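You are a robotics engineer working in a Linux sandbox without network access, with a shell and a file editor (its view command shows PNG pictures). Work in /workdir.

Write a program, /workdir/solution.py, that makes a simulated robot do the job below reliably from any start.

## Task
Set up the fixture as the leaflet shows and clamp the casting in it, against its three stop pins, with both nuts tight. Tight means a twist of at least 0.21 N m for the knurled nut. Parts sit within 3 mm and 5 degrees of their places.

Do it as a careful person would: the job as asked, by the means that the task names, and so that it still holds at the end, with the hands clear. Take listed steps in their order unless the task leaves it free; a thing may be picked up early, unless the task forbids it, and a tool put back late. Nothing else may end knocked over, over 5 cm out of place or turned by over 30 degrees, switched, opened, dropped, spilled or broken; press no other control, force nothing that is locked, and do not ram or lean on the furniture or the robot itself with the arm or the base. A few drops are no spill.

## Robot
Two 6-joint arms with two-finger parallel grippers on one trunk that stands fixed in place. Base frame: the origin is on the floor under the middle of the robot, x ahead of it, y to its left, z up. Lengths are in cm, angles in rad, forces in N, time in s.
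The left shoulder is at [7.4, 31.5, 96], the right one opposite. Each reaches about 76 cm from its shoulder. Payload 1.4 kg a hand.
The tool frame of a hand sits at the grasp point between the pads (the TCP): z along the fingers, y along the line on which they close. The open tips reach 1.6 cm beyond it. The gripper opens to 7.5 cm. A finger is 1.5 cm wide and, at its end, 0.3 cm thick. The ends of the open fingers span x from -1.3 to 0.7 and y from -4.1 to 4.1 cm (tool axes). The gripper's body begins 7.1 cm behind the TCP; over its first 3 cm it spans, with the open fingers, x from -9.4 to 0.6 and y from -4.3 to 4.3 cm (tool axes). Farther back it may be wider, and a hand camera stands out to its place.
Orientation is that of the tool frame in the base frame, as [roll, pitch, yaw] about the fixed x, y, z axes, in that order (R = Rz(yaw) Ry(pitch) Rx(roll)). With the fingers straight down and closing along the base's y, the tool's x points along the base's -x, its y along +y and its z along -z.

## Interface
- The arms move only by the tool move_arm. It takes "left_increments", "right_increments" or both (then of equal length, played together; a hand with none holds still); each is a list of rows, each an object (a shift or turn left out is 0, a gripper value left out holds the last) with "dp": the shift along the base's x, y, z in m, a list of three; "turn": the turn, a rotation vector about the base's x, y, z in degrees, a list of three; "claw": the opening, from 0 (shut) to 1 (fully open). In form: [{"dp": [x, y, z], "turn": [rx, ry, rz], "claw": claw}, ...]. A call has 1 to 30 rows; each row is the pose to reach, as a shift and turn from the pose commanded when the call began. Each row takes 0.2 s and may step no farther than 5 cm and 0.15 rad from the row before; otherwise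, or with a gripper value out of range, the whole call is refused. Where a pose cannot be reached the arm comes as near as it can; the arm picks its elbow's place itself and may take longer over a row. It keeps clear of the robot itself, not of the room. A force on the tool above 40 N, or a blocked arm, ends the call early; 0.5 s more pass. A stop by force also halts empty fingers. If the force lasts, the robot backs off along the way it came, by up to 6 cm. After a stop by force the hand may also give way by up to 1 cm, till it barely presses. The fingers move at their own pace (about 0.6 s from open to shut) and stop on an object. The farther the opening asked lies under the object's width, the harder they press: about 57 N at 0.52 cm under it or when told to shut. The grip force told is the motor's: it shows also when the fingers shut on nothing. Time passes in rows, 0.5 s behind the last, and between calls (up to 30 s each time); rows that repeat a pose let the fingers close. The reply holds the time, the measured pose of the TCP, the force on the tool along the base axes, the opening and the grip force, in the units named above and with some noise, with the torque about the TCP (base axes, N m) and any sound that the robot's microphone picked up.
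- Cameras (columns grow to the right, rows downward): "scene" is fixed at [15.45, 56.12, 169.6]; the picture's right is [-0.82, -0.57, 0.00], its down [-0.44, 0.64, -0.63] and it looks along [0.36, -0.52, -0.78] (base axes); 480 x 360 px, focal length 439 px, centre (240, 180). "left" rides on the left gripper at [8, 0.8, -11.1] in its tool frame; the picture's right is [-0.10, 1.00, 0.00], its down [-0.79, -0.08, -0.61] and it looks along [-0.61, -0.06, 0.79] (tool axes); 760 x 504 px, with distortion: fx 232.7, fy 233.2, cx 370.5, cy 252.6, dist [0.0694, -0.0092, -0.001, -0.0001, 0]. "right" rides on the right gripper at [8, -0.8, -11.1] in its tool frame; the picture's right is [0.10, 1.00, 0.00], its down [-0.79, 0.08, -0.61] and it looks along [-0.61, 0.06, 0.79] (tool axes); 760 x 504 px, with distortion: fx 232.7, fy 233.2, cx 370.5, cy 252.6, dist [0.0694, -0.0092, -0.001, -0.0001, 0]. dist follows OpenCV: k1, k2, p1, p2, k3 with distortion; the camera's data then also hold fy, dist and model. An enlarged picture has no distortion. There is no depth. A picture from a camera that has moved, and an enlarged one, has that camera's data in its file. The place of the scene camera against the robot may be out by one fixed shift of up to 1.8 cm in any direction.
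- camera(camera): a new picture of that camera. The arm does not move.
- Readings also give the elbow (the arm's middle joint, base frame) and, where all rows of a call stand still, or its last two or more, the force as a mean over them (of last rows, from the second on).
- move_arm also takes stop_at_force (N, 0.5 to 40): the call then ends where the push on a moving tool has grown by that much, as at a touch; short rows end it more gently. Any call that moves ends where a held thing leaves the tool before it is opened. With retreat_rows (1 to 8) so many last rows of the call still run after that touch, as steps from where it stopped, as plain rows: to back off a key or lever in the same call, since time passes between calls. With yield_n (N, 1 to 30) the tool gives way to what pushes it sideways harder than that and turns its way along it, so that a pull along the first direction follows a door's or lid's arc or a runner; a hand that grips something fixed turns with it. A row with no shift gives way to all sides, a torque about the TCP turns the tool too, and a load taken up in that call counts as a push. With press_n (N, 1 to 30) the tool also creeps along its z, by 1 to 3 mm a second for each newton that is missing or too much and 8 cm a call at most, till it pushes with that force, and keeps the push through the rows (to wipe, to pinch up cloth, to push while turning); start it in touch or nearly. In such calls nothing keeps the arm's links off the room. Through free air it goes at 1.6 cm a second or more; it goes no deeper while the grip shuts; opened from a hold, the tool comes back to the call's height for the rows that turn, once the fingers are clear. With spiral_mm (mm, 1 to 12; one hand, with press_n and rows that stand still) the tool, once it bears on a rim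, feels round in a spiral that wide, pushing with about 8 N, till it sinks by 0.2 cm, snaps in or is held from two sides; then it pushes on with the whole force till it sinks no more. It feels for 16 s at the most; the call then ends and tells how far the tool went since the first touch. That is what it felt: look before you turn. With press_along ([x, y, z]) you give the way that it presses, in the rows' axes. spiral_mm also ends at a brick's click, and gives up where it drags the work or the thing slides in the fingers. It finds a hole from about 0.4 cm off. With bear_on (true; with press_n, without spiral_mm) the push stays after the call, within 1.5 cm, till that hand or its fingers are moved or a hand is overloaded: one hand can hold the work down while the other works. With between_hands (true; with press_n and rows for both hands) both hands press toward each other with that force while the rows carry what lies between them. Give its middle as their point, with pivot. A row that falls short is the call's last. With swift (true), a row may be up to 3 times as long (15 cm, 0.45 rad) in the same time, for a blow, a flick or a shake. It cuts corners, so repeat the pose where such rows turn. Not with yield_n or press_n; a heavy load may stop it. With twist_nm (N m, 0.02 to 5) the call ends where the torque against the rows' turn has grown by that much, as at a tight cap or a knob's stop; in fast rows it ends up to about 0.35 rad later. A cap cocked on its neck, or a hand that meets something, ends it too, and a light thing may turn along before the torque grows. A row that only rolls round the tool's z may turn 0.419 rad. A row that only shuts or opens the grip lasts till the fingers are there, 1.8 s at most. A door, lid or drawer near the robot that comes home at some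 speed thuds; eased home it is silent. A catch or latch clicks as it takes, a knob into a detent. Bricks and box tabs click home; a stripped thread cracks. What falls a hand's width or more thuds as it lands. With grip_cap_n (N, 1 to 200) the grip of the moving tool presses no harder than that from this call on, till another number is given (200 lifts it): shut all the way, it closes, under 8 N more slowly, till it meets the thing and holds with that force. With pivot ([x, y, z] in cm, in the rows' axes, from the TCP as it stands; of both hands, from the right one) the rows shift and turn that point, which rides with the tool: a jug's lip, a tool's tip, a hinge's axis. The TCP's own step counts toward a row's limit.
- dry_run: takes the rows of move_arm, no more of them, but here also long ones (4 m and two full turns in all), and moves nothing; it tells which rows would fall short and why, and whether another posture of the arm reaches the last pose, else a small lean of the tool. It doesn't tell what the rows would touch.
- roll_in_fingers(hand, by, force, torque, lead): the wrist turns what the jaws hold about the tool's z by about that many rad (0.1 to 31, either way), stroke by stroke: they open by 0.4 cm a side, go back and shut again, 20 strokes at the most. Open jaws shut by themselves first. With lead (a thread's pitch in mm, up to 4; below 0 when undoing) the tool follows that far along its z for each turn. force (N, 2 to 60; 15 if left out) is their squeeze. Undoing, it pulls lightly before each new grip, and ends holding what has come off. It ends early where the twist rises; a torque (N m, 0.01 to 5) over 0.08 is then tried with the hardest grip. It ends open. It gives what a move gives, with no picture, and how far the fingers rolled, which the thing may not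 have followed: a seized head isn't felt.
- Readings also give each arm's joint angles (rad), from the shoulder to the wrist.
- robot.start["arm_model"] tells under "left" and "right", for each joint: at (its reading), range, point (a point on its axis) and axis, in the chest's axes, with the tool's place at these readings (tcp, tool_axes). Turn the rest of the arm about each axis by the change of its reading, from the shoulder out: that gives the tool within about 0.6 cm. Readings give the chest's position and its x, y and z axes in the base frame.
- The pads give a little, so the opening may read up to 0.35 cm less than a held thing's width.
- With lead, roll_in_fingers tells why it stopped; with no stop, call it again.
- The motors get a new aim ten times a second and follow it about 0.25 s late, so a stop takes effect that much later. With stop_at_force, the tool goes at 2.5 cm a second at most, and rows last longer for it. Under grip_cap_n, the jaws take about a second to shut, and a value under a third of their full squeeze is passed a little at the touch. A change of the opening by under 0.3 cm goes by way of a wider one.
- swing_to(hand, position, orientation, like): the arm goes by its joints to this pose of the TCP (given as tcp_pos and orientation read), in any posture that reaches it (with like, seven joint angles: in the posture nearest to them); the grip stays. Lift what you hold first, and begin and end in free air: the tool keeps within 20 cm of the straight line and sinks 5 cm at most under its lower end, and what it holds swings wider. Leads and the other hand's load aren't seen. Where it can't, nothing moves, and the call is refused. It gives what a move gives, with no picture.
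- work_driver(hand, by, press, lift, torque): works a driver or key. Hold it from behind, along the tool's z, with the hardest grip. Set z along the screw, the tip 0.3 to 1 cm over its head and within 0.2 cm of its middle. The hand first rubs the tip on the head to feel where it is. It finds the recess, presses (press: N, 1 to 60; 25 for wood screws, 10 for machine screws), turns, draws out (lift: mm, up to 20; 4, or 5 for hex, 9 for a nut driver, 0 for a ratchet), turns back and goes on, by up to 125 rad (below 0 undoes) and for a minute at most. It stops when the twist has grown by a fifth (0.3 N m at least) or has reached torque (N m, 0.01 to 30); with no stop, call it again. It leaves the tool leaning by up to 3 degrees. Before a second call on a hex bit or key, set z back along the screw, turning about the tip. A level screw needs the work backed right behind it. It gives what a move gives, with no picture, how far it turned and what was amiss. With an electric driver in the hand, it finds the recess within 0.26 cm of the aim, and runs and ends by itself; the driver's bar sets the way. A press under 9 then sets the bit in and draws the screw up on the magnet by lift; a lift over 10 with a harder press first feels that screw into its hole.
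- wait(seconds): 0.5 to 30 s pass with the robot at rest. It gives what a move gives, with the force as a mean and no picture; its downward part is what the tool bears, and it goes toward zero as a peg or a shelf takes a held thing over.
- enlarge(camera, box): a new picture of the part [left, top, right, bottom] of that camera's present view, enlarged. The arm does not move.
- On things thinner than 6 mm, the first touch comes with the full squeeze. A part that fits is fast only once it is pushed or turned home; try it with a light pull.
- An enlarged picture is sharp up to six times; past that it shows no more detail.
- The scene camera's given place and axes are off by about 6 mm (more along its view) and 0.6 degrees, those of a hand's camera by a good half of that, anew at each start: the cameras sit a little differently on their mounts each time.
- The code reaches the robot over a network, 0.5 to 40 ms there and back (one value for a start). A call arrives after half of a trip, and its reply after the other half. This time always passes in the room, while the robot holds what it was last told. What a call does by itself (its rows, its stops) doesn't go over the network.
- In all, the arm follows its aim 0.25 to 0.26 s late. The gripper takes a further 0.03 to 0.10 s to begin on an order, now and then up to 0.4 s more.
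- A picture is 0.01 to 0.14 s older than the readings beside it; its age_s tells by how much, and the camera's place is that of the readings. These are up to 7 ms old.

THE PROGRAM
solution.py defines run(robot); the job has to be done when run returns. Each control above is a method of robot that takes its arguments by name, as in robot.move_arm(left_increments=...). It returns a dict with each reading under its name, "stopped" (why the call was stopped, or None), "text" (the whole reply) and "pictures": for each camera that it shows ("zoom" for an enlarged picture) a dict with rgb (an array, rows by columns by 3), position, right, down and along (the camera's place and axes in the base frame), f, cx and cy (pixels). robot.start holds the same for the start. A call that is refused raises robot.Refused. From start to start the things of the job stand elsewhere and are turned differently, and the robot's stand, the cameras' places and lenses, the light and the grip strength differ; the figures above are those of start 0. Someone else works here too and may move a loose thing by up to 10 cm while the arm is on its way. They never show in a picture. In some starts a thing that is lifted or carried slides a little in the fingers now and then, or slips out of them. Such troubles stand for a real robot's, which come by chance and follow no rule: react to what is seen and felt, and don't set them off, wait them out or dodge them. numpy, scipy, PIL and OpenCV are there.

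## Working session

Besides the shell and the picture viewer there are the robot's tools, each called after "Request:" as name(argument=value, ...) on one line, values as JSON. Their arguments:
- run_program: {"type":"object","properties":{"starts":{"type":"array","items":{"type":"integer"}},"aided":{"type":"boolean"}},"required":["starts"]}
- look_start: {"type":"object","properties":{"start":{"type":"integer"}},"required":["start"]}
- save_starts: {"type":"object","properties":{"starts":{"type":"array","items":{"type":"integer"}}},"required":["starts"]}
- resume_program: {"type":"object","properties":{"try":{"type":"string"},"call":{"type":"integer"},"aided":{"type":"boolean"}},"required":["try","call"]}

Start 0 reads:
t: 0.0
left_tcp_pos: [21.08, 51.11, 99.15]
left_orientation: [3.123, 0.003, -3.138]
left_wrist_force: [0.9, 0.0, 0.6]
left_torque: [0.02, 0.01, 0.0]
left_gripper_width: 7.5
left_finger_force: 0.0
left_joint angles: [-0.82, 0.042, 0.0, 1.737, 1.346, 1.581, -0.817]
left_elbow: [8.29, 32.04, 122.36]
right_tcp_pos: [27.09, -2.55, 99.22]
right_orientation: [3.131, -0.002, -3.138]
right_wrist_force: [-0.7, -0.9, 0.1]
right_torque: [0.03, 0.0, 0.03]
right_gripper_width: 7.47
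right_finger_force: 0.1
right_joint angles: [0.819, 0.4, 0.0, 1.295, 1.44, 1.562, 0.815]
right_elbow: [14.48, -21.0, 120.29]
chest position: [0.0, 0.0, 96.0]
chest axes: [[1.0, 0.0, 0.0], [0.0, 1.0, 0.0], [0.0, 0.0, 1.0]]
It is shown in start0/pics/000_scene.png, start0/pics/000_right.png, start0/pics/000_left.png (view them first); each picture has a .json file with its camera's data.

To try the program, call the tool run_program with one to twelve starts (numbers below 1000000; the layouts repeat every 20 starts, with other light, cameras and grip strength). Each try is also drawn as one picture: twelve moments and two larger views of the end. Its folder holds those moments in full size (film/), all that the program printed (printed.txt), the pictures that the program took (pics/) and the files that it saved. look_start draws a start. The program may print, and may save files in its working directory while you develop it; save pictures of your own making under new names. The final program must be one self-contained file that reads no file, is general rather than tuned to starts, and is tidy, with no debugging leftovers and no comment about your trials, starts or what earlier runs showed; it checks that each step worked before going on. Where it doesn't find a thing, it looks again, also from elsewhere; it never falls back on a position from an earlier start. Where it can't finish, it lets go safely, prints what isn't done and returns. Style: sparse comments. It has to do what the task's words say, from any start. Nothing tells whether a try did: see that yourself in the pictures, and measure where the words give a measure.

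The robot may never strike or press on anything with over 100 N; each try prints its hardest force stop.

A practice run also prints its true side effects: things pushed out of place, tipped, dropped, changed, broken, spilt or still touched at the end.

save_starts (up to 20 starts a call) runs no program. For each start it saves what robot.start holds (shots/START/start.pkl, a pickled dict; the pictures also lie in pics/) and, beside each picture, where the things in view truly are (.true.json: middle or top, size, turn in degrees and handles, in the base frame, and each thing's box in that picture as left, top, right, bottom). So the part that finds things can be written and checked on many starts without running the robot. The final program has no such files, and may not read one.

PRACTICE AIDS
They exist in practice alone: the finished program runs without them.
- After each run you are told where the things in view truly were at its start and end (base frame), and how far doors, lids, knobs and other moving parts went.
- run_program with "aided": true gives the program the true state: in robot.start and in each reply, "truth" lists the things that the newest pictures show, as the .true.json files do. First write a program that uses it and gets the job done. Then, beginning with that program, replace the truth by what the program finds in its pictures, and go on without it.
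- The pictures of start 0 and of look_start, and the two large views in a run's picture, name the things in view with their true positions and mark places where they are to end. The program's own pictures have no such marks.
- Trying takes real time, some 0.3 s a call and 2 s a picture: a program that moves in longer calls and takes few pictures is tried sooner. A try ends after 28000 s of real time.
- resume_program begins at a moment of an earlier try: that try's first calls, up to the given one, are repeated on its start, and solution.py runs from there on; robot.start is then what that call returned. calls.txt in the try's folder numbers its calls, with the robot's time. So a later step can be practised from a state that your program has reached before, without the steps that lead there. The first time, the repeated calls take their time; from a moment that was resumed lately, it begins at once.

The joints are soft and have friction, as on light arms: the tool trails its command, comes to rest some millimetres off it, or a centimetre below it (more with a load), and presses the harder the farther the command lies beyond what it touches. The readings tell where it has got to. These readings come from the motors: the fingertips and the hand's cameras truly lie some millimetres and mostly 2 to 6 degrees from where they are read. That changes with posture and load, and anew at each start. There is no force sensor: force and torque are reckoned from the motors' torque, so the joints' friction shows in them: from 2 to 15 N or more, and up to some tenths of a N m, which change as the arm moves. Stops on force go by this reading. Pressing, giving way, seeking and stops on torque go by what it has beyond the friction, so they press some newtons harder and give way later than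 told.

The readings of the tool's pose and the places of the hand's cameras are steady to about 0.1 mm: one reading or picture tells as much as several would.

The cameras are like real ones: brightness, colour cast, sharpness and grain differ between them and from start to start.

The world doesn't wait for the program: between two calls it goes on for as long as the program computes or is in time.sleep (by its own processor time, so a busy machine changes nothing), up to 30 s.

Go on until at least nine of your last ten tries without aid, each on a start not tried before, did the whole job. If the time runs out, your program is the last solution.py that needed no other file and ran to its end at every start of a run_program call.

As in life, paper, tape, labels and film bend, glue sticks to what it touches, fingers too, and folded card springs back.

```bash
cd /workdir; ls -laR . | head -50; cat start0/pics/*.json; nproc; free -g; python3 -V
```

```text
.:
total 16
drwxr-xr-x  4 agent agent 4096 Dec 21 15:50 .
drwxr-xr-x 22 root  root  4096 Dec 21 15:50 ..
drwxr-xr-x  2 agent agent 4096 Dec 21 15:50 pics
drwxr-xr-x  3 agent agent 4096 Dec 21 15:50 start0

./pics:
total 8
drwxr-xr-x 2 agent agent 4096 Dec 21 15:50 .
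drwxr-xr-x 4 agent agent 4096 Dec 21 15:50 ..

./start0:
total 12
drwxr-xr-x 3 agent agent 4096 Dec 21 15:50 .
drwxr-xr-x 4 agent agent 4096 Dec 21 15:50 ..
drwxr-xr-x 2 agent agent 4096 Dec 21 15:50 pics

./start0/pics:
total 1108
drwxr-xr-x 2 agent agent   4096 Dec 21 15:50 .
drwxr-xr-x 3 agent agent   4096 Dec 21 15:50 ..
-rw-r--r-- 1 agent agent    273 Jan  1  1970 000_left.json
-rw-r--r-- 1 agent agent 426338 Jan  1  1970 000_left.png
-rw-r--r-- 1 agent agent    274 Jan  1  1970 000_right.json
-rw-r--r-- 1 agent agent 428301 Jan  1  1970 000_right.png
-rw-r--r-- 1 agent agent    195 Jan  1  1970 000_scene.json
-rw-r--r-- 1 agent agent 251777 Jan  1  1970 000_scene.png
{"position": [13.02, 51.6, 110.25], "right": [0.0941, 0.9954, 0.0192], "down": [0.7846, -0.0859, 0.614], "along": [0.6129, -0.0426, -0.7891], "f": 232.7, "cx": 370.5, "cy": 252.6, "fy": 233.2, "dist": [0.0694, -0.0092, -0.001, -0.0001, 0], "model": "radial", "age_s": 0.02}{"position": [19.02, -3.59, 110.28], "right": [-0.1012, 0.9948, 0.0104], "down": [0.7877, 0.0737, 0.6117], "along": [0.6077, 0.0702, -0.791], "f": 232.7, "cx": 370.5, "cy": 252.6, "fy": 233.2, "dist": [0.0694, -0.0092, -0.001, -0.0001, 0], "model": "radial", "age_s": 0.029}{"position": [15.45, 56.12, 169.6], "right": [-0.8234, -0.5675, 0.0], "down": [-0.4424, 0.642, -0.6262], "along": [0.3553, -0.5156, -0.7797], "f": 439.1, "cx": 240.0, "cy": 180.0, "age_s": 0.096}2
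               total        used        free      shared  buff/cache   available
Mem:               3           0           3           0           0           3
Swap:              0           0           0
Python 3.13.15
```

View /workdir/start0/pics/000_scene.png

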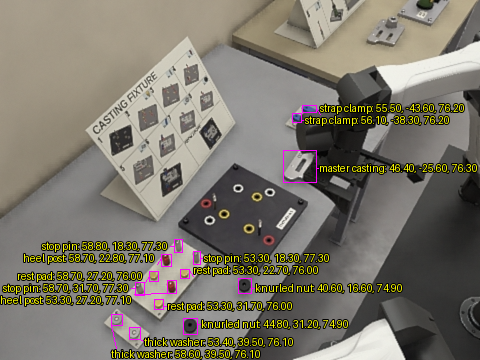

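View /workdir/start0/pics/000_right.png

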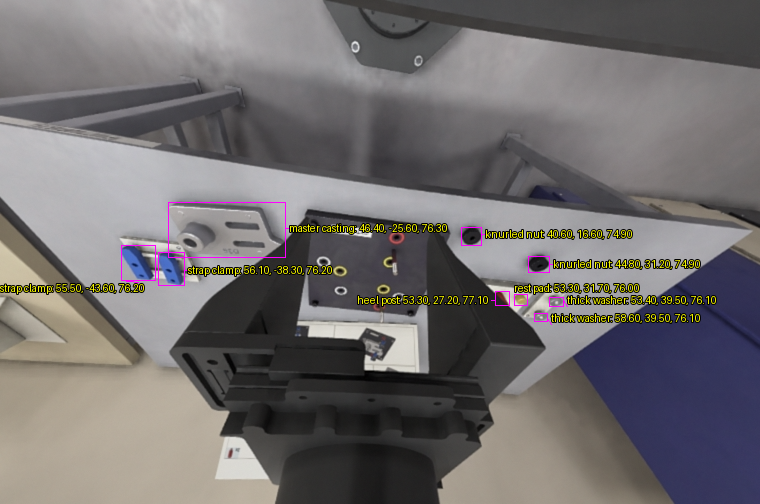

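View /workdir/start0/pics/000_left.png

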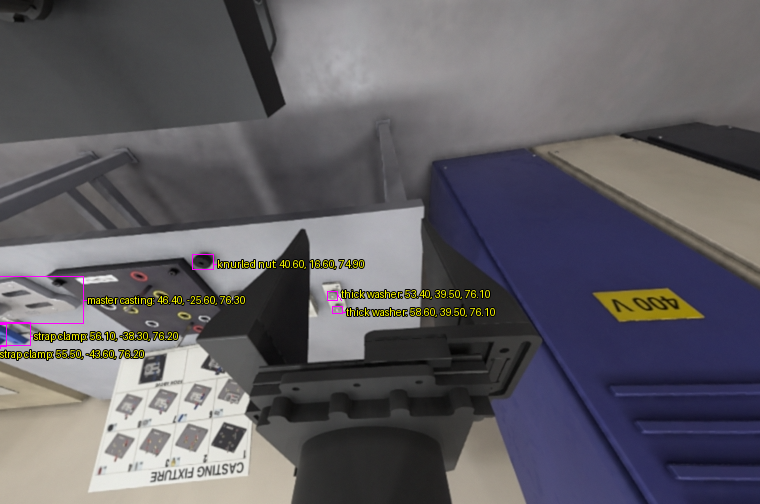

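Request:
save_starts(starts=[0,1,2,3,4,5,6,7,8,9,10,11,12,13,14,15,16,17,18,19])

```text
shots/0: start.pkl, pics/000_scene.true.json, pics/000_right.true.json, pics/000_left.true.json
shots/1: start.pkl, pics/000_scene.true.json, pics/000_right.true.json, pics/000_left.true.json
shots/2: start.pkl, pics/000_scene.true.json, pics/000_right.true.json, pics/000_left.true.json
shots/3: start.pkl, pics/000_scene.true.json, pics/000_right.true.json, pics/000_left.true.json
shots/4: start.pkl, pics/000_scene.true.json, pics/000_right.true.json, pics/000_left.true.json
shots/5: start.pkl, pics/000_scene.true.json, pics/000_right.true.json, pics/000_left.true.json
shots/6: start.pkl, pics/000_scene.true.json, pics/000_right.true.json, pics/000_left.true.json
shots/7: start.pkl, pics/000_scene.true.json, pics/000_right.true.json, pics/000_left.true.json
shots/8: start.pkl, pics/000_scene.true.json, pics/000_right.true.json, pics/000_left.true.json
shots/9: start.pkl, pics/000_scene.true.json, pics/000_right.true.json, pics/000_left.true.json
shots/10: start.pkl, pics/000_scene.true.json, pics/000_right.true.json, pics/000_left.true.json
shots/11: start.pkl, pics/000_scene.true.json, pics/000_right.true.json, pics/000_left.true.json
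shots/12: start.pkl, pics/000_scene.true.json, pics/000_right.true.json, pics/000_left.true.json
shots/13: start.pkl, pics/000_scene.true.json, pics/000_right.true.json, pics/000_left.true.json
shots/14: start.pkl, pics/000_scene.true.json, pics/000_right.true.json, pics/000_left.true.json
shots/15: start.pkl, pics/000_scene.true.json, pics/000_right.true.json, pics/000_left.true.json
shots/16: start.pkl, pics/000_scene.true.json, pics/000_right.true.json, pics/000_left.true.json
shots/17: start.pkl, pics/000_scene.true.json, pics/000_right.true.json, pics/000_left.true.json
shots/18: start.pkl, pics/000_scene.true.json, pics/000_right.true.json, pics/000_left.true.json
shots/19: start.pkl, pics/000_scene.true.json, pics/000_right.true.json, pics/000_left.true.json
```

```bash
cd /workdir; ls -R shots | head -30; cat shots/0/pics/*scene*.true.json; python3 -c "
import pickle
s=pickle.load(open('shots/0/start.pkl','rb'))
for k,v in s.items():
    if k!='pictures': print(k,':',v)
for k,v in s['pictures'].items(): print(k,{a:(b if a!='rgb' else b.shape) for a,b in v.items()})
"; pip list 2>/dev/null
```

```text
shots:
0
1
10
11
12
13
14
15
16
17
18
19
2
3
4
5
6
7
8
9

shots/0:
pics
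start.pkl

shots/0/pics:
000_left.json
000_left.png
000_left.true.json
{"time_s": 0.0, "things": [{"name": "rest pad", "centre": [53.3, 31.7, 76.0], "size": [1.8, 1.8, 2.8], "yaw": -90.0, "tilt": 0, "foot_top_z": [74.6, 77.4], "box": [154, 299, 163, 309]}, {"name": "rest pad", "centre": [53.3, 22.7, 76.0], "size": [1.8, 1.8, 2.8], "yaw": -90.0, "tilt": 0, "foot_top_z": [74.6, 77.4], "box": [180, 269, 189, 278]}, {"name": "rest pad", "centre": [58.7, 27.2, 76.0], "size": [1.8, 1.8, 2.8], "yaw": -90.0, "tilt": 0, "foot_top_z": [74.6, 77.4], "box": [149, 271, 158, 281]}, {"name": "stop pin", "centre": [58.7, 31.7, 77.3], "size": [1.4, 1.4, 5.4], "yaw": -90.0, "tilt": 0, "foot_top_z": [74.6, 80.0], "box": [135, 282, 144, 295]}, {"name": "stop pin", "centre": [58.8, 18.3, 77.3], "size": [1.4, 1.4, 5.4], "yaw": -90.0, "tilt": 0, "foot_top_z": [74.6, 80.0], "box": [174, 239, 182, 252]}, {"name": "stop pin", "centre": [53.3, 18.3, 77.3], "size": [1.4, 1.4, 5.4], "yaw": -90.0, "tilt": 0, "foot_top_z": [74.6, 80.0], "box": [193, 251, 200, 264]}, {"name": "heel post", "centre": [53.3, 27.2, 77.1], "size": [1.8, 1.8, 5.0], "yaw": -90.0, "tilt": 0, "foot_top_z": [74.6, 79.6], "box": [167, 280, 176, 293]}, {"name": "heel post", "centre": [58.7, 22.8, 77.1], "size": [1.8, 1.8, 5.0], "yaw": -90.0, "tilt": 0, "foot_top_z": [74.6, 79.6], "box": [161, 254, 171, 266]}, {"name": "master casting", "centre": [46.4, -25.6, 76.3], "size": [17.0, 10.0, 4.6], "yaw": -85.0, "tilt": 0, "foot_top_z": [74.0, 78.6], "handles": [[46.8, -30.5, 77.4]], "box": [283, 150, 316, 182]}, {"name": "strap clamp", "centre": [56.1, -38.3, 76.2], "size": [2.2, 7.7, 1.2], "yaw": -96.0, "tilt": 0, "foot_top_z": [75.6, 76.8], "box": [292, 113, 301, 122]}, {"name": "thick washer", "centre": [53.4, 39.5, 76.1], "size": [2.3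, 2.3, 0.6], "yaw": -90.0, "tilt": 0, "foot_top_z": [75.8, 76.4], "box": [129, 327, 140, 339]}, {"name": "strap clamp", "centre": [55.5, -43.6, 76.2], "size": [2.2, 7.7, 1.2], "yaw": -93.0, "tilt": 0, "foot_top_z": [75.6, 76.8], "box": [302, 105, 316, 112]}, {"name": "thick washer", "centre": [58.6, 39.5, 76.1], "size": [2.3, 2.3, 0.6], "yaw": -90.0, "tilt": 0, "foot_top_z": [75.8, 76.4], "box": [111, 314, 122, 325]}, {"name": "knurled nut", "centre": [44.8, 31.2, 74.9], "size": [3.0, 3.0, 1.8], "yaw": -106.0, "tilt": 0, "foot_top_z": [74.0, 75.8], "box": [183, 318, 197, 334]}, {"name": "knurled nut", "centre": [40.6, 16.6, 74.9], "size": [3.0, 3.0, 1.8], "yaw": -86.0, "tilt": 0, "foot_top_z": [74.0, 75.8], "box": [238, 278, 251, 293]}]}stopped : None
text : t: 0.0
left_tcp_pos: [21.08, 51.11, 99.15]
left_orientation: [3.123, 0.003, -3.138]
left_wrist_force: [0.9, 0.0, 0.6]
left_torque: [0.02, 0.01, 0.0]
left_gripper_width: 7.5
left_finger_force: 0.0
left_joint angles: [-0.82, 0.042, 0.0, 1.737, 1.346, 1.581, -0.817]
left_elbow: [8.29, 32.04, 122.36]
right_tcp_pos: [27.09, -2.55, 99.22]
right_orientation: [3.131, -0.002, -3.138]
right_wrist_force: [-0.7, -0.9, 0.1]
right_torque: [0.03, 0.0, 0.03]
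right_gripper_width: 7.47
right_finger_force: 0.1
right_joint angles: [0.819, 0.4, 0.0, 1.295, 1.44, 1.562, 0.815]
right_elbow: [14.48, -21.0, 120.29]
chest position: [0.0, 0.0, 96.0]
chest axes: [[1.0, 0.0, 0.0], [0.0, 1.0, 0.0], [0.0, 0.0, 1.0]]
t : 0.0
left_tcp_pos : [21.08, 51.11, 99.15]
left_orientation : [3.123, 0.003, -3.138]
left_wrist_force : [0.9, 0.0, 0.6]
left_torque : [0.02, 0.01, 0.0]
left_gripper_width : 7.5
left_finger_force : 0.0
left_joint angles : [-0.82, 0.042, 0.0, 1.737, 1.346, 1.581, -0.817]
left_elbow : [8.29, 32.04, 122.36]
right_tcp_pos : [27.09, -2.55, 99.22]
right_orientation : [3.131, -0.002, -3.138]
right_wrist_force : [-0.7, -0.9, 0.1]
right_torque : [0.03, 0.0, 0.03]
right_gripper_width : 7.47
right_finger_force : 0.1
right_joint angles : [0.819, 0.4, 0.0, 1.295, 1.44, 1.562, 0.815]
right_elbow : [14.48, -21.0, 120.29]
chest position : [0.0, 0.0, 96.0]
chest axes : [[1.0, 0.0, 0.0], [0.0, 1.0, 0.0], [0.0, 0.0, 1.0]]
arm_model : {'left': {'at': [-0.82013, 0.04189, 0.0, 1.73643, 1.34635, 1.58092, -0.81664], 'range': [[-2.58309, 3.01942], [-1.53589, 2.05949], [0.0, 0.0], [0.03491, 3.05433], [-1.53589, 1.53589], [0.03491, 3.10669], [-2.05949, 2.05949]], 'point': [[6.0, 30.0, -4.09], [7.37, 31.46, 0.0], [7.37, 31.46, 0.0], [8.12, 32.27, 26.38], [25.32, 50.7, 27.2], [28.09, 53.69, 19.87], [25.42, 50.87, 16.27]], 'axis': [[0.0, 0.0, -1.0], [-0.7312, 0.6821, 0.0], [0.0, 0.0, 0.0], [-0.7312, 0.6821, 0.0], [-0.7312, 0.6821, 0.0], [0.682, 0.7311, 0.0168], [-0.004, -0.0192, 0.9998]], 'slides': [False, False, False, False, False, False, False], 'tcp': [21.07, 51.1, 3.15], 'tool_axes': [[-1.0, -0.0035, -0.0041], [-0.0035, 0.9998, 0.0192], [0.004, 0.0192, -0.9998]]}, 'right': {'at': [0.81891, 0.39898, 0.0, 1.29573, 1.44059, 1.5619, 0.81524], 'range': [[-2.58309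, 3.01942], [-1.53589, 2.05949], [0.0, 0.0], [0.03491, 3.05433], [-1.53589, 1.53589], [0.03491, 3.10669], [-2.05949, 2.05949]], 'point': [[6.0, -30.0, -4.09], [7.36, -28.54, 0.0], [7.36, -28.54, 0.0], [14.37, -21.05, 24.33], [31.48, -2.75, 27.25], [34.21, 0.17, 19.88], [31.51, -2.68, 16.32]], 'axis': [[0.0, 0.0, 1.0], [-0.7304, 0.683, 0.0], [0.0, 0.0, 0.0], [-0.7304, 0.683, 0.0], [-0.7304, 0.683, 0.0], [-0.683, -0.7304, -0.0064], [-0.0021, 0.0107, -0.9999]], 'slides': [False, False, False, False, False, False, False], 'tcp': [27.08, -2.55, 3.23], 'tool_axes': [[-1.0, -0.0037, 0.002], [-0.0037, 0.9999, 0.0107], [-0.0021, 0.0107, -0.9999]]}}
scene {'position': array([ 15.45,  56.12, 169.6 ]), 'right': array([-0.8234, -0.5675,  0.    ]), 'down': array([-0.4424,  0.642 , -0.6262]), 'along': array([ 0.3553, -0.5156, -0.7797]), 'f': 439.1, 'cx': 240.0, 'cy': 180.0, 'age_s': 0.096, 'rgb': (360, 480, 3)}
right {'position': array([ 19.02,  -3.59, 110.28]), 'right': array([-0.1012,  0.9948,  0.0104]), 'down': array([0.7877, 0.0737, 0.6117]), 'along': array([ 0.6077,  0.0702, -0.791 ]), 'f': 232.7, 'cx': 370.5, 'cy': 252.6, 'fy': 233.2, 'dist': array([ 0.0694, -0.0092, -0.001 , -0.0001,  0.    ]), 'model': 'radial', 'age_s': 0.029, 'rgb': (504, 760, 3)}
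left {'position': array([ 13.02,  51.6 , 110.25]), 'right': array([0.0941, 0.9954, 0.0192]), 'down': array([ 0.7846, -0.0859,  0.614 ]), 'along': array([ 0.6129, -0.0426, -0.7891]), 'f': 232.7, 'cx': 370.5, 'cy': 252.6, 'fy': 233.2, 'dist': array([ 0.0694, -0.0092, -0.001 , -0.0001,  0.    ]), 'model': 'radial', 'age_s': 0.02, 'rgb': (504, 760, 3)}
```

```bash
cd /workdir; python3 -c "
import json,pickle
from PIL import Image
for i in range(20):
    T={}
    for c in ['scene','left','right']:
        for t in json.load(open(f'shots/{i}/pics/000_{c}.true.json'))['things']:
            T[(t['name'],tuple(t['centre']))]=t
    s=pickle.load(open(f'shots/{i}/start.pkl','rb'))
    print(i,len(T),s['left_tcp_pos'],s['right_tcp_pos'],s['pictures']['scene']['position'],s['pictures']['scene']['f'],s['pictures']['left']['f'])
    print('   ',' '.join(f'{k[0].split()[1]}{k[1]}{T[k][\"yaw\"]:.0f}'.replace(' ','') for k in sorted(T) if i>8))
for j in range(2):
  W=Image.new('RGB',(480*4,360*3))
  for i in range(10*j,10*j+10):
    s=pickle.load(open(f'shots/{i}/start.pkl','rb'))
    k=i-10*j
    W.paste(Image.fromarray(s['pictures']['scene']['rgb']),((k%4)*480,(k//4)*360))
  W.save(f'/tmp/m{j}.png')
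"; python3 -m pip list 2>/dev/null; which gcc g++ cc
```

```text
0 15 [21.08, 51.11, 99.15] [27.09, -2.55, 99.22] [ 15.45  56.12 169.6 ] 439.1 232.7
    
1 15 [30.24, 25.1, 99.09] [27.14, -1.41, 99.2] [ 33.76 -97.73 171.16] 492.5 232.7
    
2 15 [21.3, 51.3, 98.92] [26.95, -2.02, 99.18] [ 42.67  76.7  161.44] 403.7 232.7
    
3 15 [21.21, 51.31, 98.96] [26.5, -6.38, 99.1] [ 11.54 -65.55 153.12] 421.9 232.7
    
4 15 [32.83, 29.83, 99.03] [26.69, -6.13, 99.09] [  8.89  65.84 193.05] 494.5 232.7
    
5 15 [21.35, 51.27, 99.03] [27.17, -1.11, 99.18] [ 16.56 -77.77 195.42] 494.5 232.7
    
6 15 [28.84, 26.41, 99.07] [26.72, -6.06, 99.16] [ 33.36  72.9  138.88] 379.6 232.7
    
7 15 [21.32, 51.43, 102.33] [26.76, -5.91, 99.11] [ -8.57 -97.56 156.53] 494.5 232.7
    
8 15 [29.64, 26.12, 99.05] [27.08, -2.4, 99.2] [ 32.93  73.37 139.73] 374.4 232.7
    
9 15 [21.02, 50.98, 98.97] [27.19, -3.06, 99.09] [ 19.25  62.65 166.74] 405.6 232.7
    post(53.3,27.2,77.1)-90 post(58.7,22.8,77.1)-90 nut(43.2,31.5,74.9)-101 nut(44.9,19.9,74.9)-95 casting(56.7,-23.3,76.3)-95 pad(53.3,22.7,76.0)-90 pad(53.3,31.7,76.0)-90 pad(58.7,27.2,76.0)-90 pin(53.3,18.3,77.3)-90 pin(58.7,31.7,77.3)-90 pin(58.8,18.3,77.3)-90 clamp(56.0,-43.5,76.2)-90 clamp(56.8,-39.7,76.2)-90 washer(50.6,39.9,74.9)-89 washer(56.5,39.8,75.1)-94
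10 15 [21.23, 51.43, 98.94] [26.5, -6.13, 102.09] [ 26.62  72.26 160.28] 418.8 232.7
    post(53.3,27.2,77.1)-90 post(58.7,22.8,77.1)-90 nut(42.2,23.3,74.9)-109 nut(44.5,29.7,74.9)-67 casting(50.6,-24.4,76.3)-100 pad(53.3,22.7,76.0)-90 pad(53.3,31.7,76.0)-90 pad(58.7,27.2,76.0)-90 pin(53.3,18.3,77.3)-90 pin(58.7,31.7,77.3)-90 pin(58.8,18.3,77.3)-90 clamp(55.4,-36.5,76.2)-89 clamp(56.4,-44.1,76.2)-90 washer(53.4,39.5,76.1)-90 washer(58.6,39.5,76.1)-90
11 15 [28.95, 26.67, 99.01] [27.1, -1.33, 99.2] [ 29.63 100.47 163.17] 494.5 232.7
    post(53.3,27.2,77.1)-90 post(58.7,22.8,77.1)-90 nut(40.4,18.0,74.9)-92 nut(44.6,22.9,74.9)-99 casting(49.6,-23.1,76.3)-90 pad(53.3,22.7,76.0)-90 pad(53.3,31.7,76.0)-90 pad(58.7,27.2,76.0)-90 pin(53.3,18.3,77.3)-90 pin(58.7,31.7,77.3)-90 pin(58.8,18.3,77.3)-90 clamp(55.8,-36.8,76.2)-94 clamp(56.8,-43.6,76.2)-81 washer(53.4,39.5,76.1)-90 washer(58.6,39.5,76.1)-90
12 15 [21.36, 51.34, 98.92] [26.79, -4.97, 99.22] [ 20.59   9.09 187.28] 396.5 232.7
    post(53.3,27.2,77.1)-90 post(58.7,22.8,77.1)-90 nut(39.1,24.4,74.9)-79 nut(44.8,24.3,74.9)-68 casting(51.9,-24.6,76.3)-95 pad(53.3,22.7,76.0)-90 pad(53.3,31.7,76.0)-90 pad(58.7,27.2,76.0)-90 pin(53.3,18.3,77.3)-90 pin(58.7,31.7,77.3)-90 pin(58.8,18.3,77.3)-90 clamp(55.0,-43.9,76.2)-92 clamp(55.6,-38.8,76.2)-74 washer(53.4,39.5,76.1)-90 washer(58.6,39.5,76.1)-90
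13 15 [21.26, 50.86, 102.9] [27.26, -1.69, 99.23] [ 31.13  71.12 163.2 ] 404.4 232.7
    post(53.3,27.2,77.1)-90 post(58.7,22.8,77.1)-90 nut(39.0,17.5,74.9)-98 nut(43.2,28.0,74.9)-75 casting(47.3,-23.7,76.3)-100 pad(53.3,22.7,76.0)-90 pad(53.3,31.7,76.0)-90 pad(58.7,27.2,76.0)-90 pin(53.3,18.3,77.3)-90 pin(58.7,31.7,77.3)-90 pin(58.8,18.3,77.3)-90 clamp(55.4,-43.6,76.2)-87 clamp(56.9,-38.6,76.2)-96 washer(53.4,39.5,76.1)-90 washer(58.6,39.5,76.1)-90
14 15 [21.28, 51.36, 99.04] [27.23, -1.04, 99.22] [ 18.31 -71.59 150.24] 401.6 232.7
    post(53.3,27.2,77.1)-90 post(58.7,22.8,77.1)-90 nut(40.1,19.5,74.9)-82 nut(46.7,31.3,74.9)-112 casting(58.4,-24.7,76.3)-93 pad(53.3,22.7,76.0)-90 pad(53.3,31.7,76.0)-90 pad(58.7,27.2,76.0)-90 pin(53.3,18.3,77.3)-90 pin(58.7,31.7,77.3)-90 pin(58.8,18.3,77.3)-90 clamp(55.4,-43.4,76.2)-82 clamp(56.2,-36.7,76.2)-88 washer(53.4,39.5,76.1)-90 washer(58.6,39.5,76.1)-90
15 15 [29.32, 26.15, 99.01] [27.1, -1.67, 99.19] [ 24.99 -77.08 139.57] 384.1 232.7
    post(53.3,27.2,77.1)-90 post(58.7,22.8,77.1)-90 nut(41.3,18.9,74.9)-58 nut(43.0,27.2,74.9)-79 casting(53.8,-24.9,76.3)-90 pad(53.3,22.7,76.0)-90 pad(53.3,31.7,76.0)-90 pad(58.7,27.2,76.0)-90 pin(53.3,18.3,77.3)-90 pin(58.7,31.7,77.3)-90 pin(58.8,18.3,77.3)-90 clamp(55.5,-44.0,76.2)-89 clamp(55.7,-39.1,76.2)-96 washer(53.4,39.5,76.1)-90 washer(58.6,39.5,76.1)-90
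16 15 [28.24, 27.52, 99.0] [26.51, -6.21, 99.18] [ 34.75  61.35 156.22] 355.8 232.7
    post(53.3,27.2,77.1)-90 post(58.7,22.8,77.1)-90 nut(41.7,28.1,74.9)-106 nut(42.1,17.5,74.9)-112 casting(45.0,-24.3,76.3)-84 pad(53.3,22.7,76.0)-90 pad(53.3,31.7,76.0)-90 pad(58.7,27.2,76.0)-90 pin(53.3,18.3,77.3)-90 pin(58.7,31.7,77.3)-90 pin(58.8,18.3,77.3)-90 clamp(55.2,-37.1,76.2)-92 clamp(55.3,-44.0,76.2)-95 washer(53.4,39.5,76.1)-90 washer(58.6,39.5,76.1)-90
17 15 [21.29, 51.34, 98.92] [26.81, -5.17, 99.15] [ 22.66  61.54 169.07] 422.0 232.7
    post(53.3,27.2,77.1)-90 post(58.7,22.8,77.1)-90 nut(40.7,17.9,74.9)-124 nut(43.5,30.8,74.9)-115 casting(52.3,-24.4,76.3)-77 pad(53.3,22.7,76.0)-90 pad(53.3,31.7,76.0)-90 pad(58.7,27.2,76.0)-90 pin(53.3,18.3,77.3)-90 pin(58.7,31.7,77.3)-90 pin(58.8,18.3,77.3)-90 clamp(56.0,-37.5,76.2)-90 clamp(56.4,-43.2,76.2)-98 washer(53.4,39.5,76.1)-90 washer(58.6,39.4,76.1)-89
18 15 [21.2, 51.43, 99.0] [26.87, -3.81, 99.19] [ 18.58  56.96 169.87] 436.6 232.7
    post(53.3,27.2,77.1)-90 post(58.7,22.8,77.1)-90 nut(37.6,15.8,74.9)-88 nut(45.2,22.6,74.9)-108 casting(51.4,-23.4,76.3)-89 pad(53.3,22.7,76.0)-90 pad(53.3,31.7,76.0)-90 pad(58.7,27.2,76.0)-90 pin(53.3,18.3,77.3)-90 pin(58.7,31.7,77.3)-90 pin(58.8,18.3,77.3)-90 clamp(55.5,-37.3,76.2)-93 clamp(56.7,-43.9,76.2)-91 washer(53.4,39.5,76.1)-90 washer(58.6,39.5,76.1)-90
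19 15 [21.35, 51.27, 102.7] [27.11, -1.9, 99.19] [ 23.72  69.26 161.61] 410.4 232.7
    post(53.3,27.2,77.1)-90 post(58.7,22.8,77.1)-90 nut(40.2,26.2,74.9)-99 nut(45.4,17.4,74.9)-103 casting(59.4,-24.0,76.3)-102 pad(53.3,22.7,76.0)-90 pad(53.3,31.7,76.0)-90 pad(58.7,27.2,76.0)-90 pin(53.3,18.3,77.3)-90 pin(58.7,31.7,77.3)-90 pin(58.8,18.3,77.3)-90 clamp(55.8,-39.7,76.2)-90 clamp(56.0,-43.5,76.2)-90 washer(53.4,39.5,76.1)-90 washer(58.6,39.5,76.1)-90which: no gcc in (/usr/local/sbin:/usr/local/bin:/usr/sbin:/usr/bin:/sbin:/bin)
which: no g++ in (/usr/local/sbin:/usr/local/bin:/usr/sbin:/usr/bin:/sbin:/bin)
which: no cc in (/usr/local/sbin:/usr/local/bin:/usr/sbin:/usr/bin:/sbin:/bin)
```

View /tmp/m0.png

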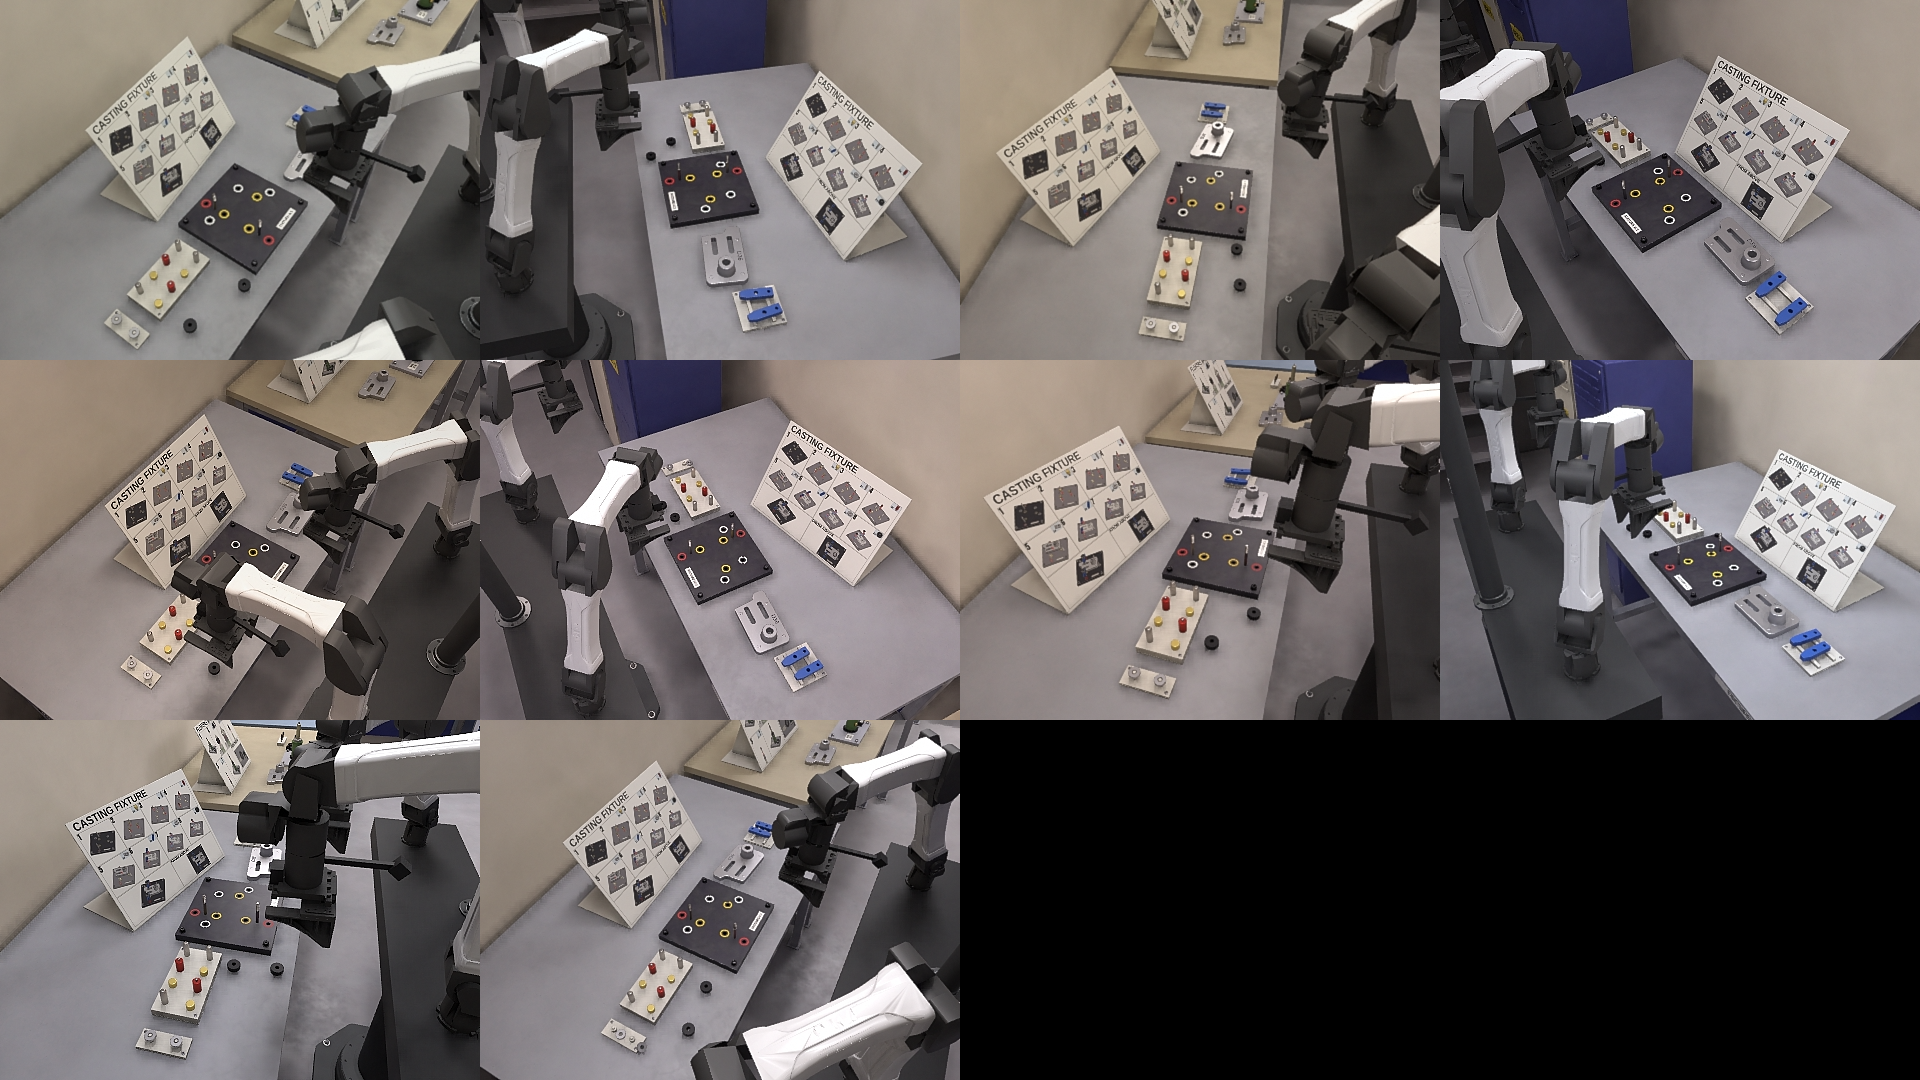

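View /tmp/m1.png

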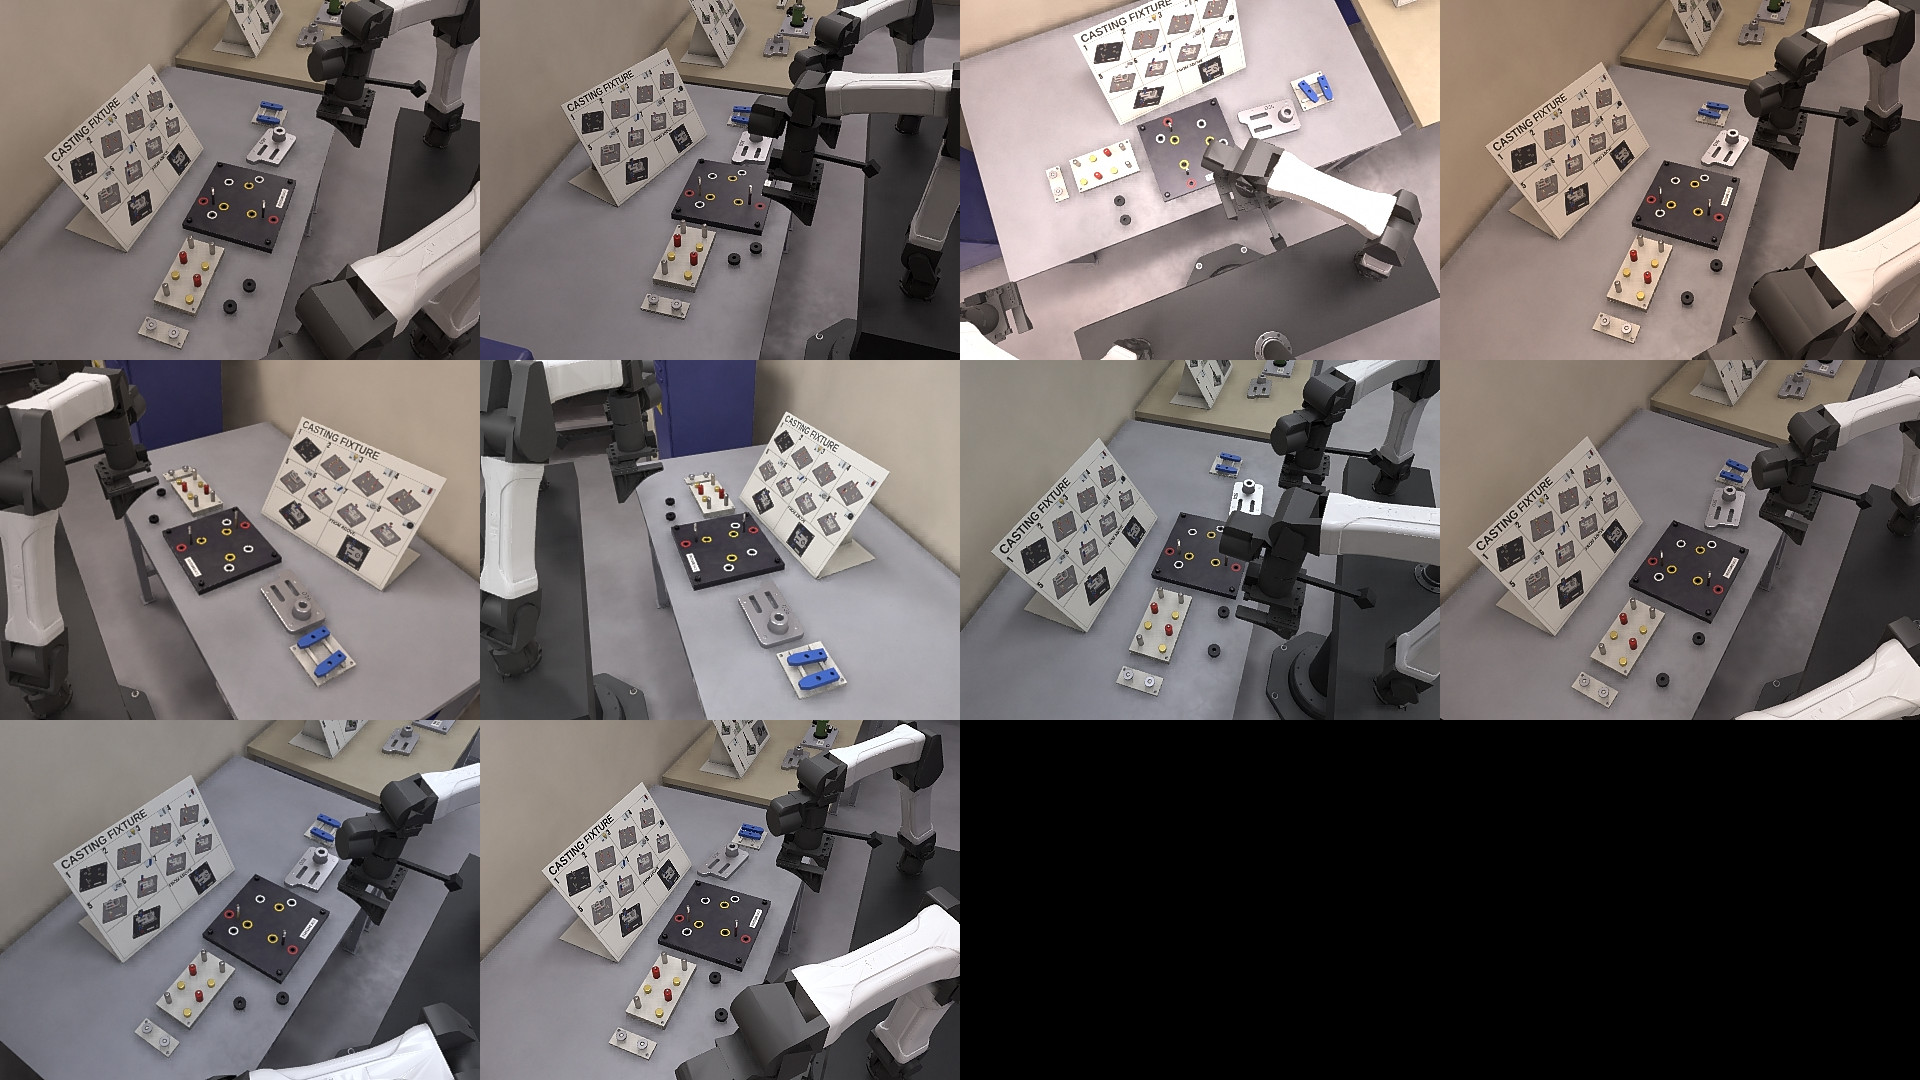

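```bash
cd /workdir; cat > solution.py <<'EOF'
import numpy as np
from PIL import Image
def run(robot):
    print([m for m in dir(robot) if not m.startswith('_')])
    r = robot.enlarge(camera='scene', box=[110,0,300,142])
    print(r['text'])
    print({k:{a:(b if a!='rgb' else b.shape) for a,b in v.items()} for k,v in r['pictures'].items()})
    for b in ([120,30,200,90],[170,10,250,70],[215,0,295,60],[125,65,205,125],[170,45,250,105],[210,35,290,95],[170,100,290,190],[270,70,390,160],[80,130,190,212]):
        r = robot.enlarge(camera='scene', box=b)
    r = robot.move_arm(right_increments=[{'dp':[0,0,0]}])
    print(r['text'])
    print({k:{a:(b if a!='rgb' else b.shape) for a,b in v.items()} for k,v in r['pictures'].items()})
    print(r.keys())
EOF
```

```text
(no output)
```

Request:
run_program(starts=[12], aided=true)

```text
start 12: the program ran to its end; ended at 1 s after 11 calls; force stops 0; side effects: none; picture: runs/002_start12/film.png
truly, at the start (base frame, cm): rest pad middle [53.3, 31.7, 76.0], turned -90.0 degrees; rest pad middle [53.3, 22.7, 76.0], turned -90.0 degrees; rest pad middle [58.7, 27.2, 76.0], turned -90.0 degrees; stop pin middle [58.7, 31.7, 77.3], turned -90.0 degrees; stop pin middle [58.8, 18.3, 77.3], turned -90.0 degrees; stop pin middle [53.3, 18.3, 77.3], turned -90.0 degrees; heel post middle [53.3, 27.2, 77.1], turned -90.0 degrees; heel post middle [58.7, 22.8, 77.1], turned -90.0 degrees; master casting middle [51.9, -24.6, 76.3], turned -95.0 degrees; strap clamp middle [55.6, -38.8, 76.2], turned -74.0 degrees; thick washer middle [53.4, 39.5, 76.1], turned -90.0 degrees; strap clamp middle [55.0, -43.9, 76.2], turned -92.0 degrees; thick washer middle [58.6, 39.5, 76.1], turned -90.0 degrees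; knurled nut middle [39.1, 24.4, 74.9], turned -79.0 degrees; knurled nut middle [44.8, 24.3, 74.9], turned -68.0 degrees
truly, at the end (base frame, cm): rest pad middle [53.3, 31.7, 76.0], turned -90.0 degrees; rest pad middle [53.3, 22.7, 76.0], turned -90.0 degrees; rest pad middle [58.7, 27.2, 76.0], turned -90.0 degrees; stop pin middle [58.7, 31.7, 77.3], turned -90.0 degrees; stop pin middle [58.8, 18.3, 77.3], turned -90.0 degrees; stop pin middle [53.3, 18.3, 77.3], turned -90.0 degrees; heel post middle [53.3, 27.2, 77.1], turned -90.0 degrees; heel post middle [58.7, 22.8, 77.1], turned -90.0 degrees; master casting middle [51.9, -24.6, 76.3], turned -95.0 degrees; strap clamp middle [55.6, -38.8, 76.2], turned -74.0 degrees; thick washer middle [53.4, 39.5, 76.1], turned -90.0 degrees; strap clamp middle [55.0, -43.9, 76.2], turned -92.0 degrees; thick washer middle [58.6, 39.5, 76.1], turned -90.0 degrees; knurled nut middle [39.1, 24.4, 74.9], turned -79.0 degrees; knurled nut middle [44.8, 24.3, 74.9], turned -68.0 degrees
['Refused', 'start']
2.53 times; it has an f, cx and cy of its own
{'zoom': {'position': array([ 20.59,   9.09, 187.28]), 'right': array([-0.3515, -0.9362,  0.    ]), 'down': array([-0.9179,  0.3446, -0.1967]), 'along': array([ 0.1842, -0.0691, -0.9805]), 'f': 1001.6, 'cx': 328.4, 'cy': 454.7, 'age_s': 0.045, 'rgb': (360, 480, 3)}}
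t: 1.1
left_tcp_pos: [21.37, 51.33, 98.92]
left_orientation: [3.131, -0.003, -3.138]
left_wrist_force: [0.7, -0.3, 0.6]
left_mean force: [-0.02, 0.02, -0.2]
left_torque: [-0.02, 0.02, 0.01]
left_gripper_width: 7.48
left_finger_force: 0.0
left_joint angles: [-0.819, 0.066, 0.0, 1.721, 1.347, 1.58, -0.815]
left_elbow: [8.69, 32.63, 122.41]
right_tcp_pos: [26.8, -4.97, 99.22]
right_orientation: [3.129, 0.002, -3.138]
right_wrist_force: [0.2, -0.5, 0.4]
right_mean force: [0.08, -0.25, 0.29]
right_torque: [-0.02, 0.0, 0.01]
right_gripper_width: 7.49
right_finger_force: 0.0
right_joint angles: [0.778, 0.314, 0.0, 1.412, 1.407, 1.564, 0.775]
right_elbow: [13.41, -22.87, 121.0]
right joints allow a turn about the tool's z of: [1.222, -2.967]
chest position: [-0.01, 0.01, 96.01]
chest axes: [[1.0, 0.0, 0.0], [0.0, 1.0, 0.0], [0.0, 0.0, 1.0]]
{}
dict_keys(['stopped', 'text', 't', 'left_tcp_pos', 'left_orientation', 'left_wrist_force', 'left_mean force', 'left_torque', 'left_gripper_width', 'left_finger_force', 'left_joint angles', 'left_elbow', 'right_tcp_pos', 'right_orientation', 'right_wrist_force', 'right_mean force', 'right_torque', 'right_gripper_width', 'right_finger_force', 'right_joint angles', 'right_elbow', "right joints allow a turn about the tool's z of", 'chest position', 'chest axes', 'truth', 'pictures'])
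```

```bash
cd /workdir; ls -R runs/002_start12 | head -60; cat runs/002_start12/calls.txt; python3 -c "
from PIL import Image
import glob
fs=sorted(glob.glob('runs/002_start12/pics/*zoom*.png'))
W=Image.new('RGB',(480*4,360*3))
for k,f in enumerate(fs): W.paste(Image.open(f),((k%4)*480,(k//4)*360))
W.save('/tmp/m.png')"
```

```text
runs/002_start12:
calls.txt
film
film.png
pics
printed.txt
solution.py

runs/002_start12/film:
00_0s.png
01_0s.png
02_0s.png
03_0s.png
04_0s.png
05_0s.png
06_1s.png
07_1s.png
08_1s.png
09_1s.png
10_1s.png
11_1s.png

runs/002_start12/pics:
000_left.json
000_left.png
000_right.json
000_right.png
000_scene.json
000_scene.png
001_zoom.json
001_zoom.png
002_zoom.json
002_zoom.png
003_zoom.json
003_zoom.png
004_zoom.json
004_zoom.png
005_zoom.json
005_zoom.png
006_zoom.json
006_zoom.png
007_zoom.json
007_zoom.png
008_zoom.json
008_zoom.png
009_zoom.json
009_zoom.png
010_zoom.json
010_zoom.png
1 0.1 s enlarge
2 0.1 s enlarge
3 0.2 s enlarge
4 0.2 s enlarge
5 0.2 s enlarge
6 0.2 s enlarge
7 0.3 s enlarge
8 0.3 s enlarge
9 0.3 s enlarge
10 0.4 s enlarge
11 1.1 s move_arm
```

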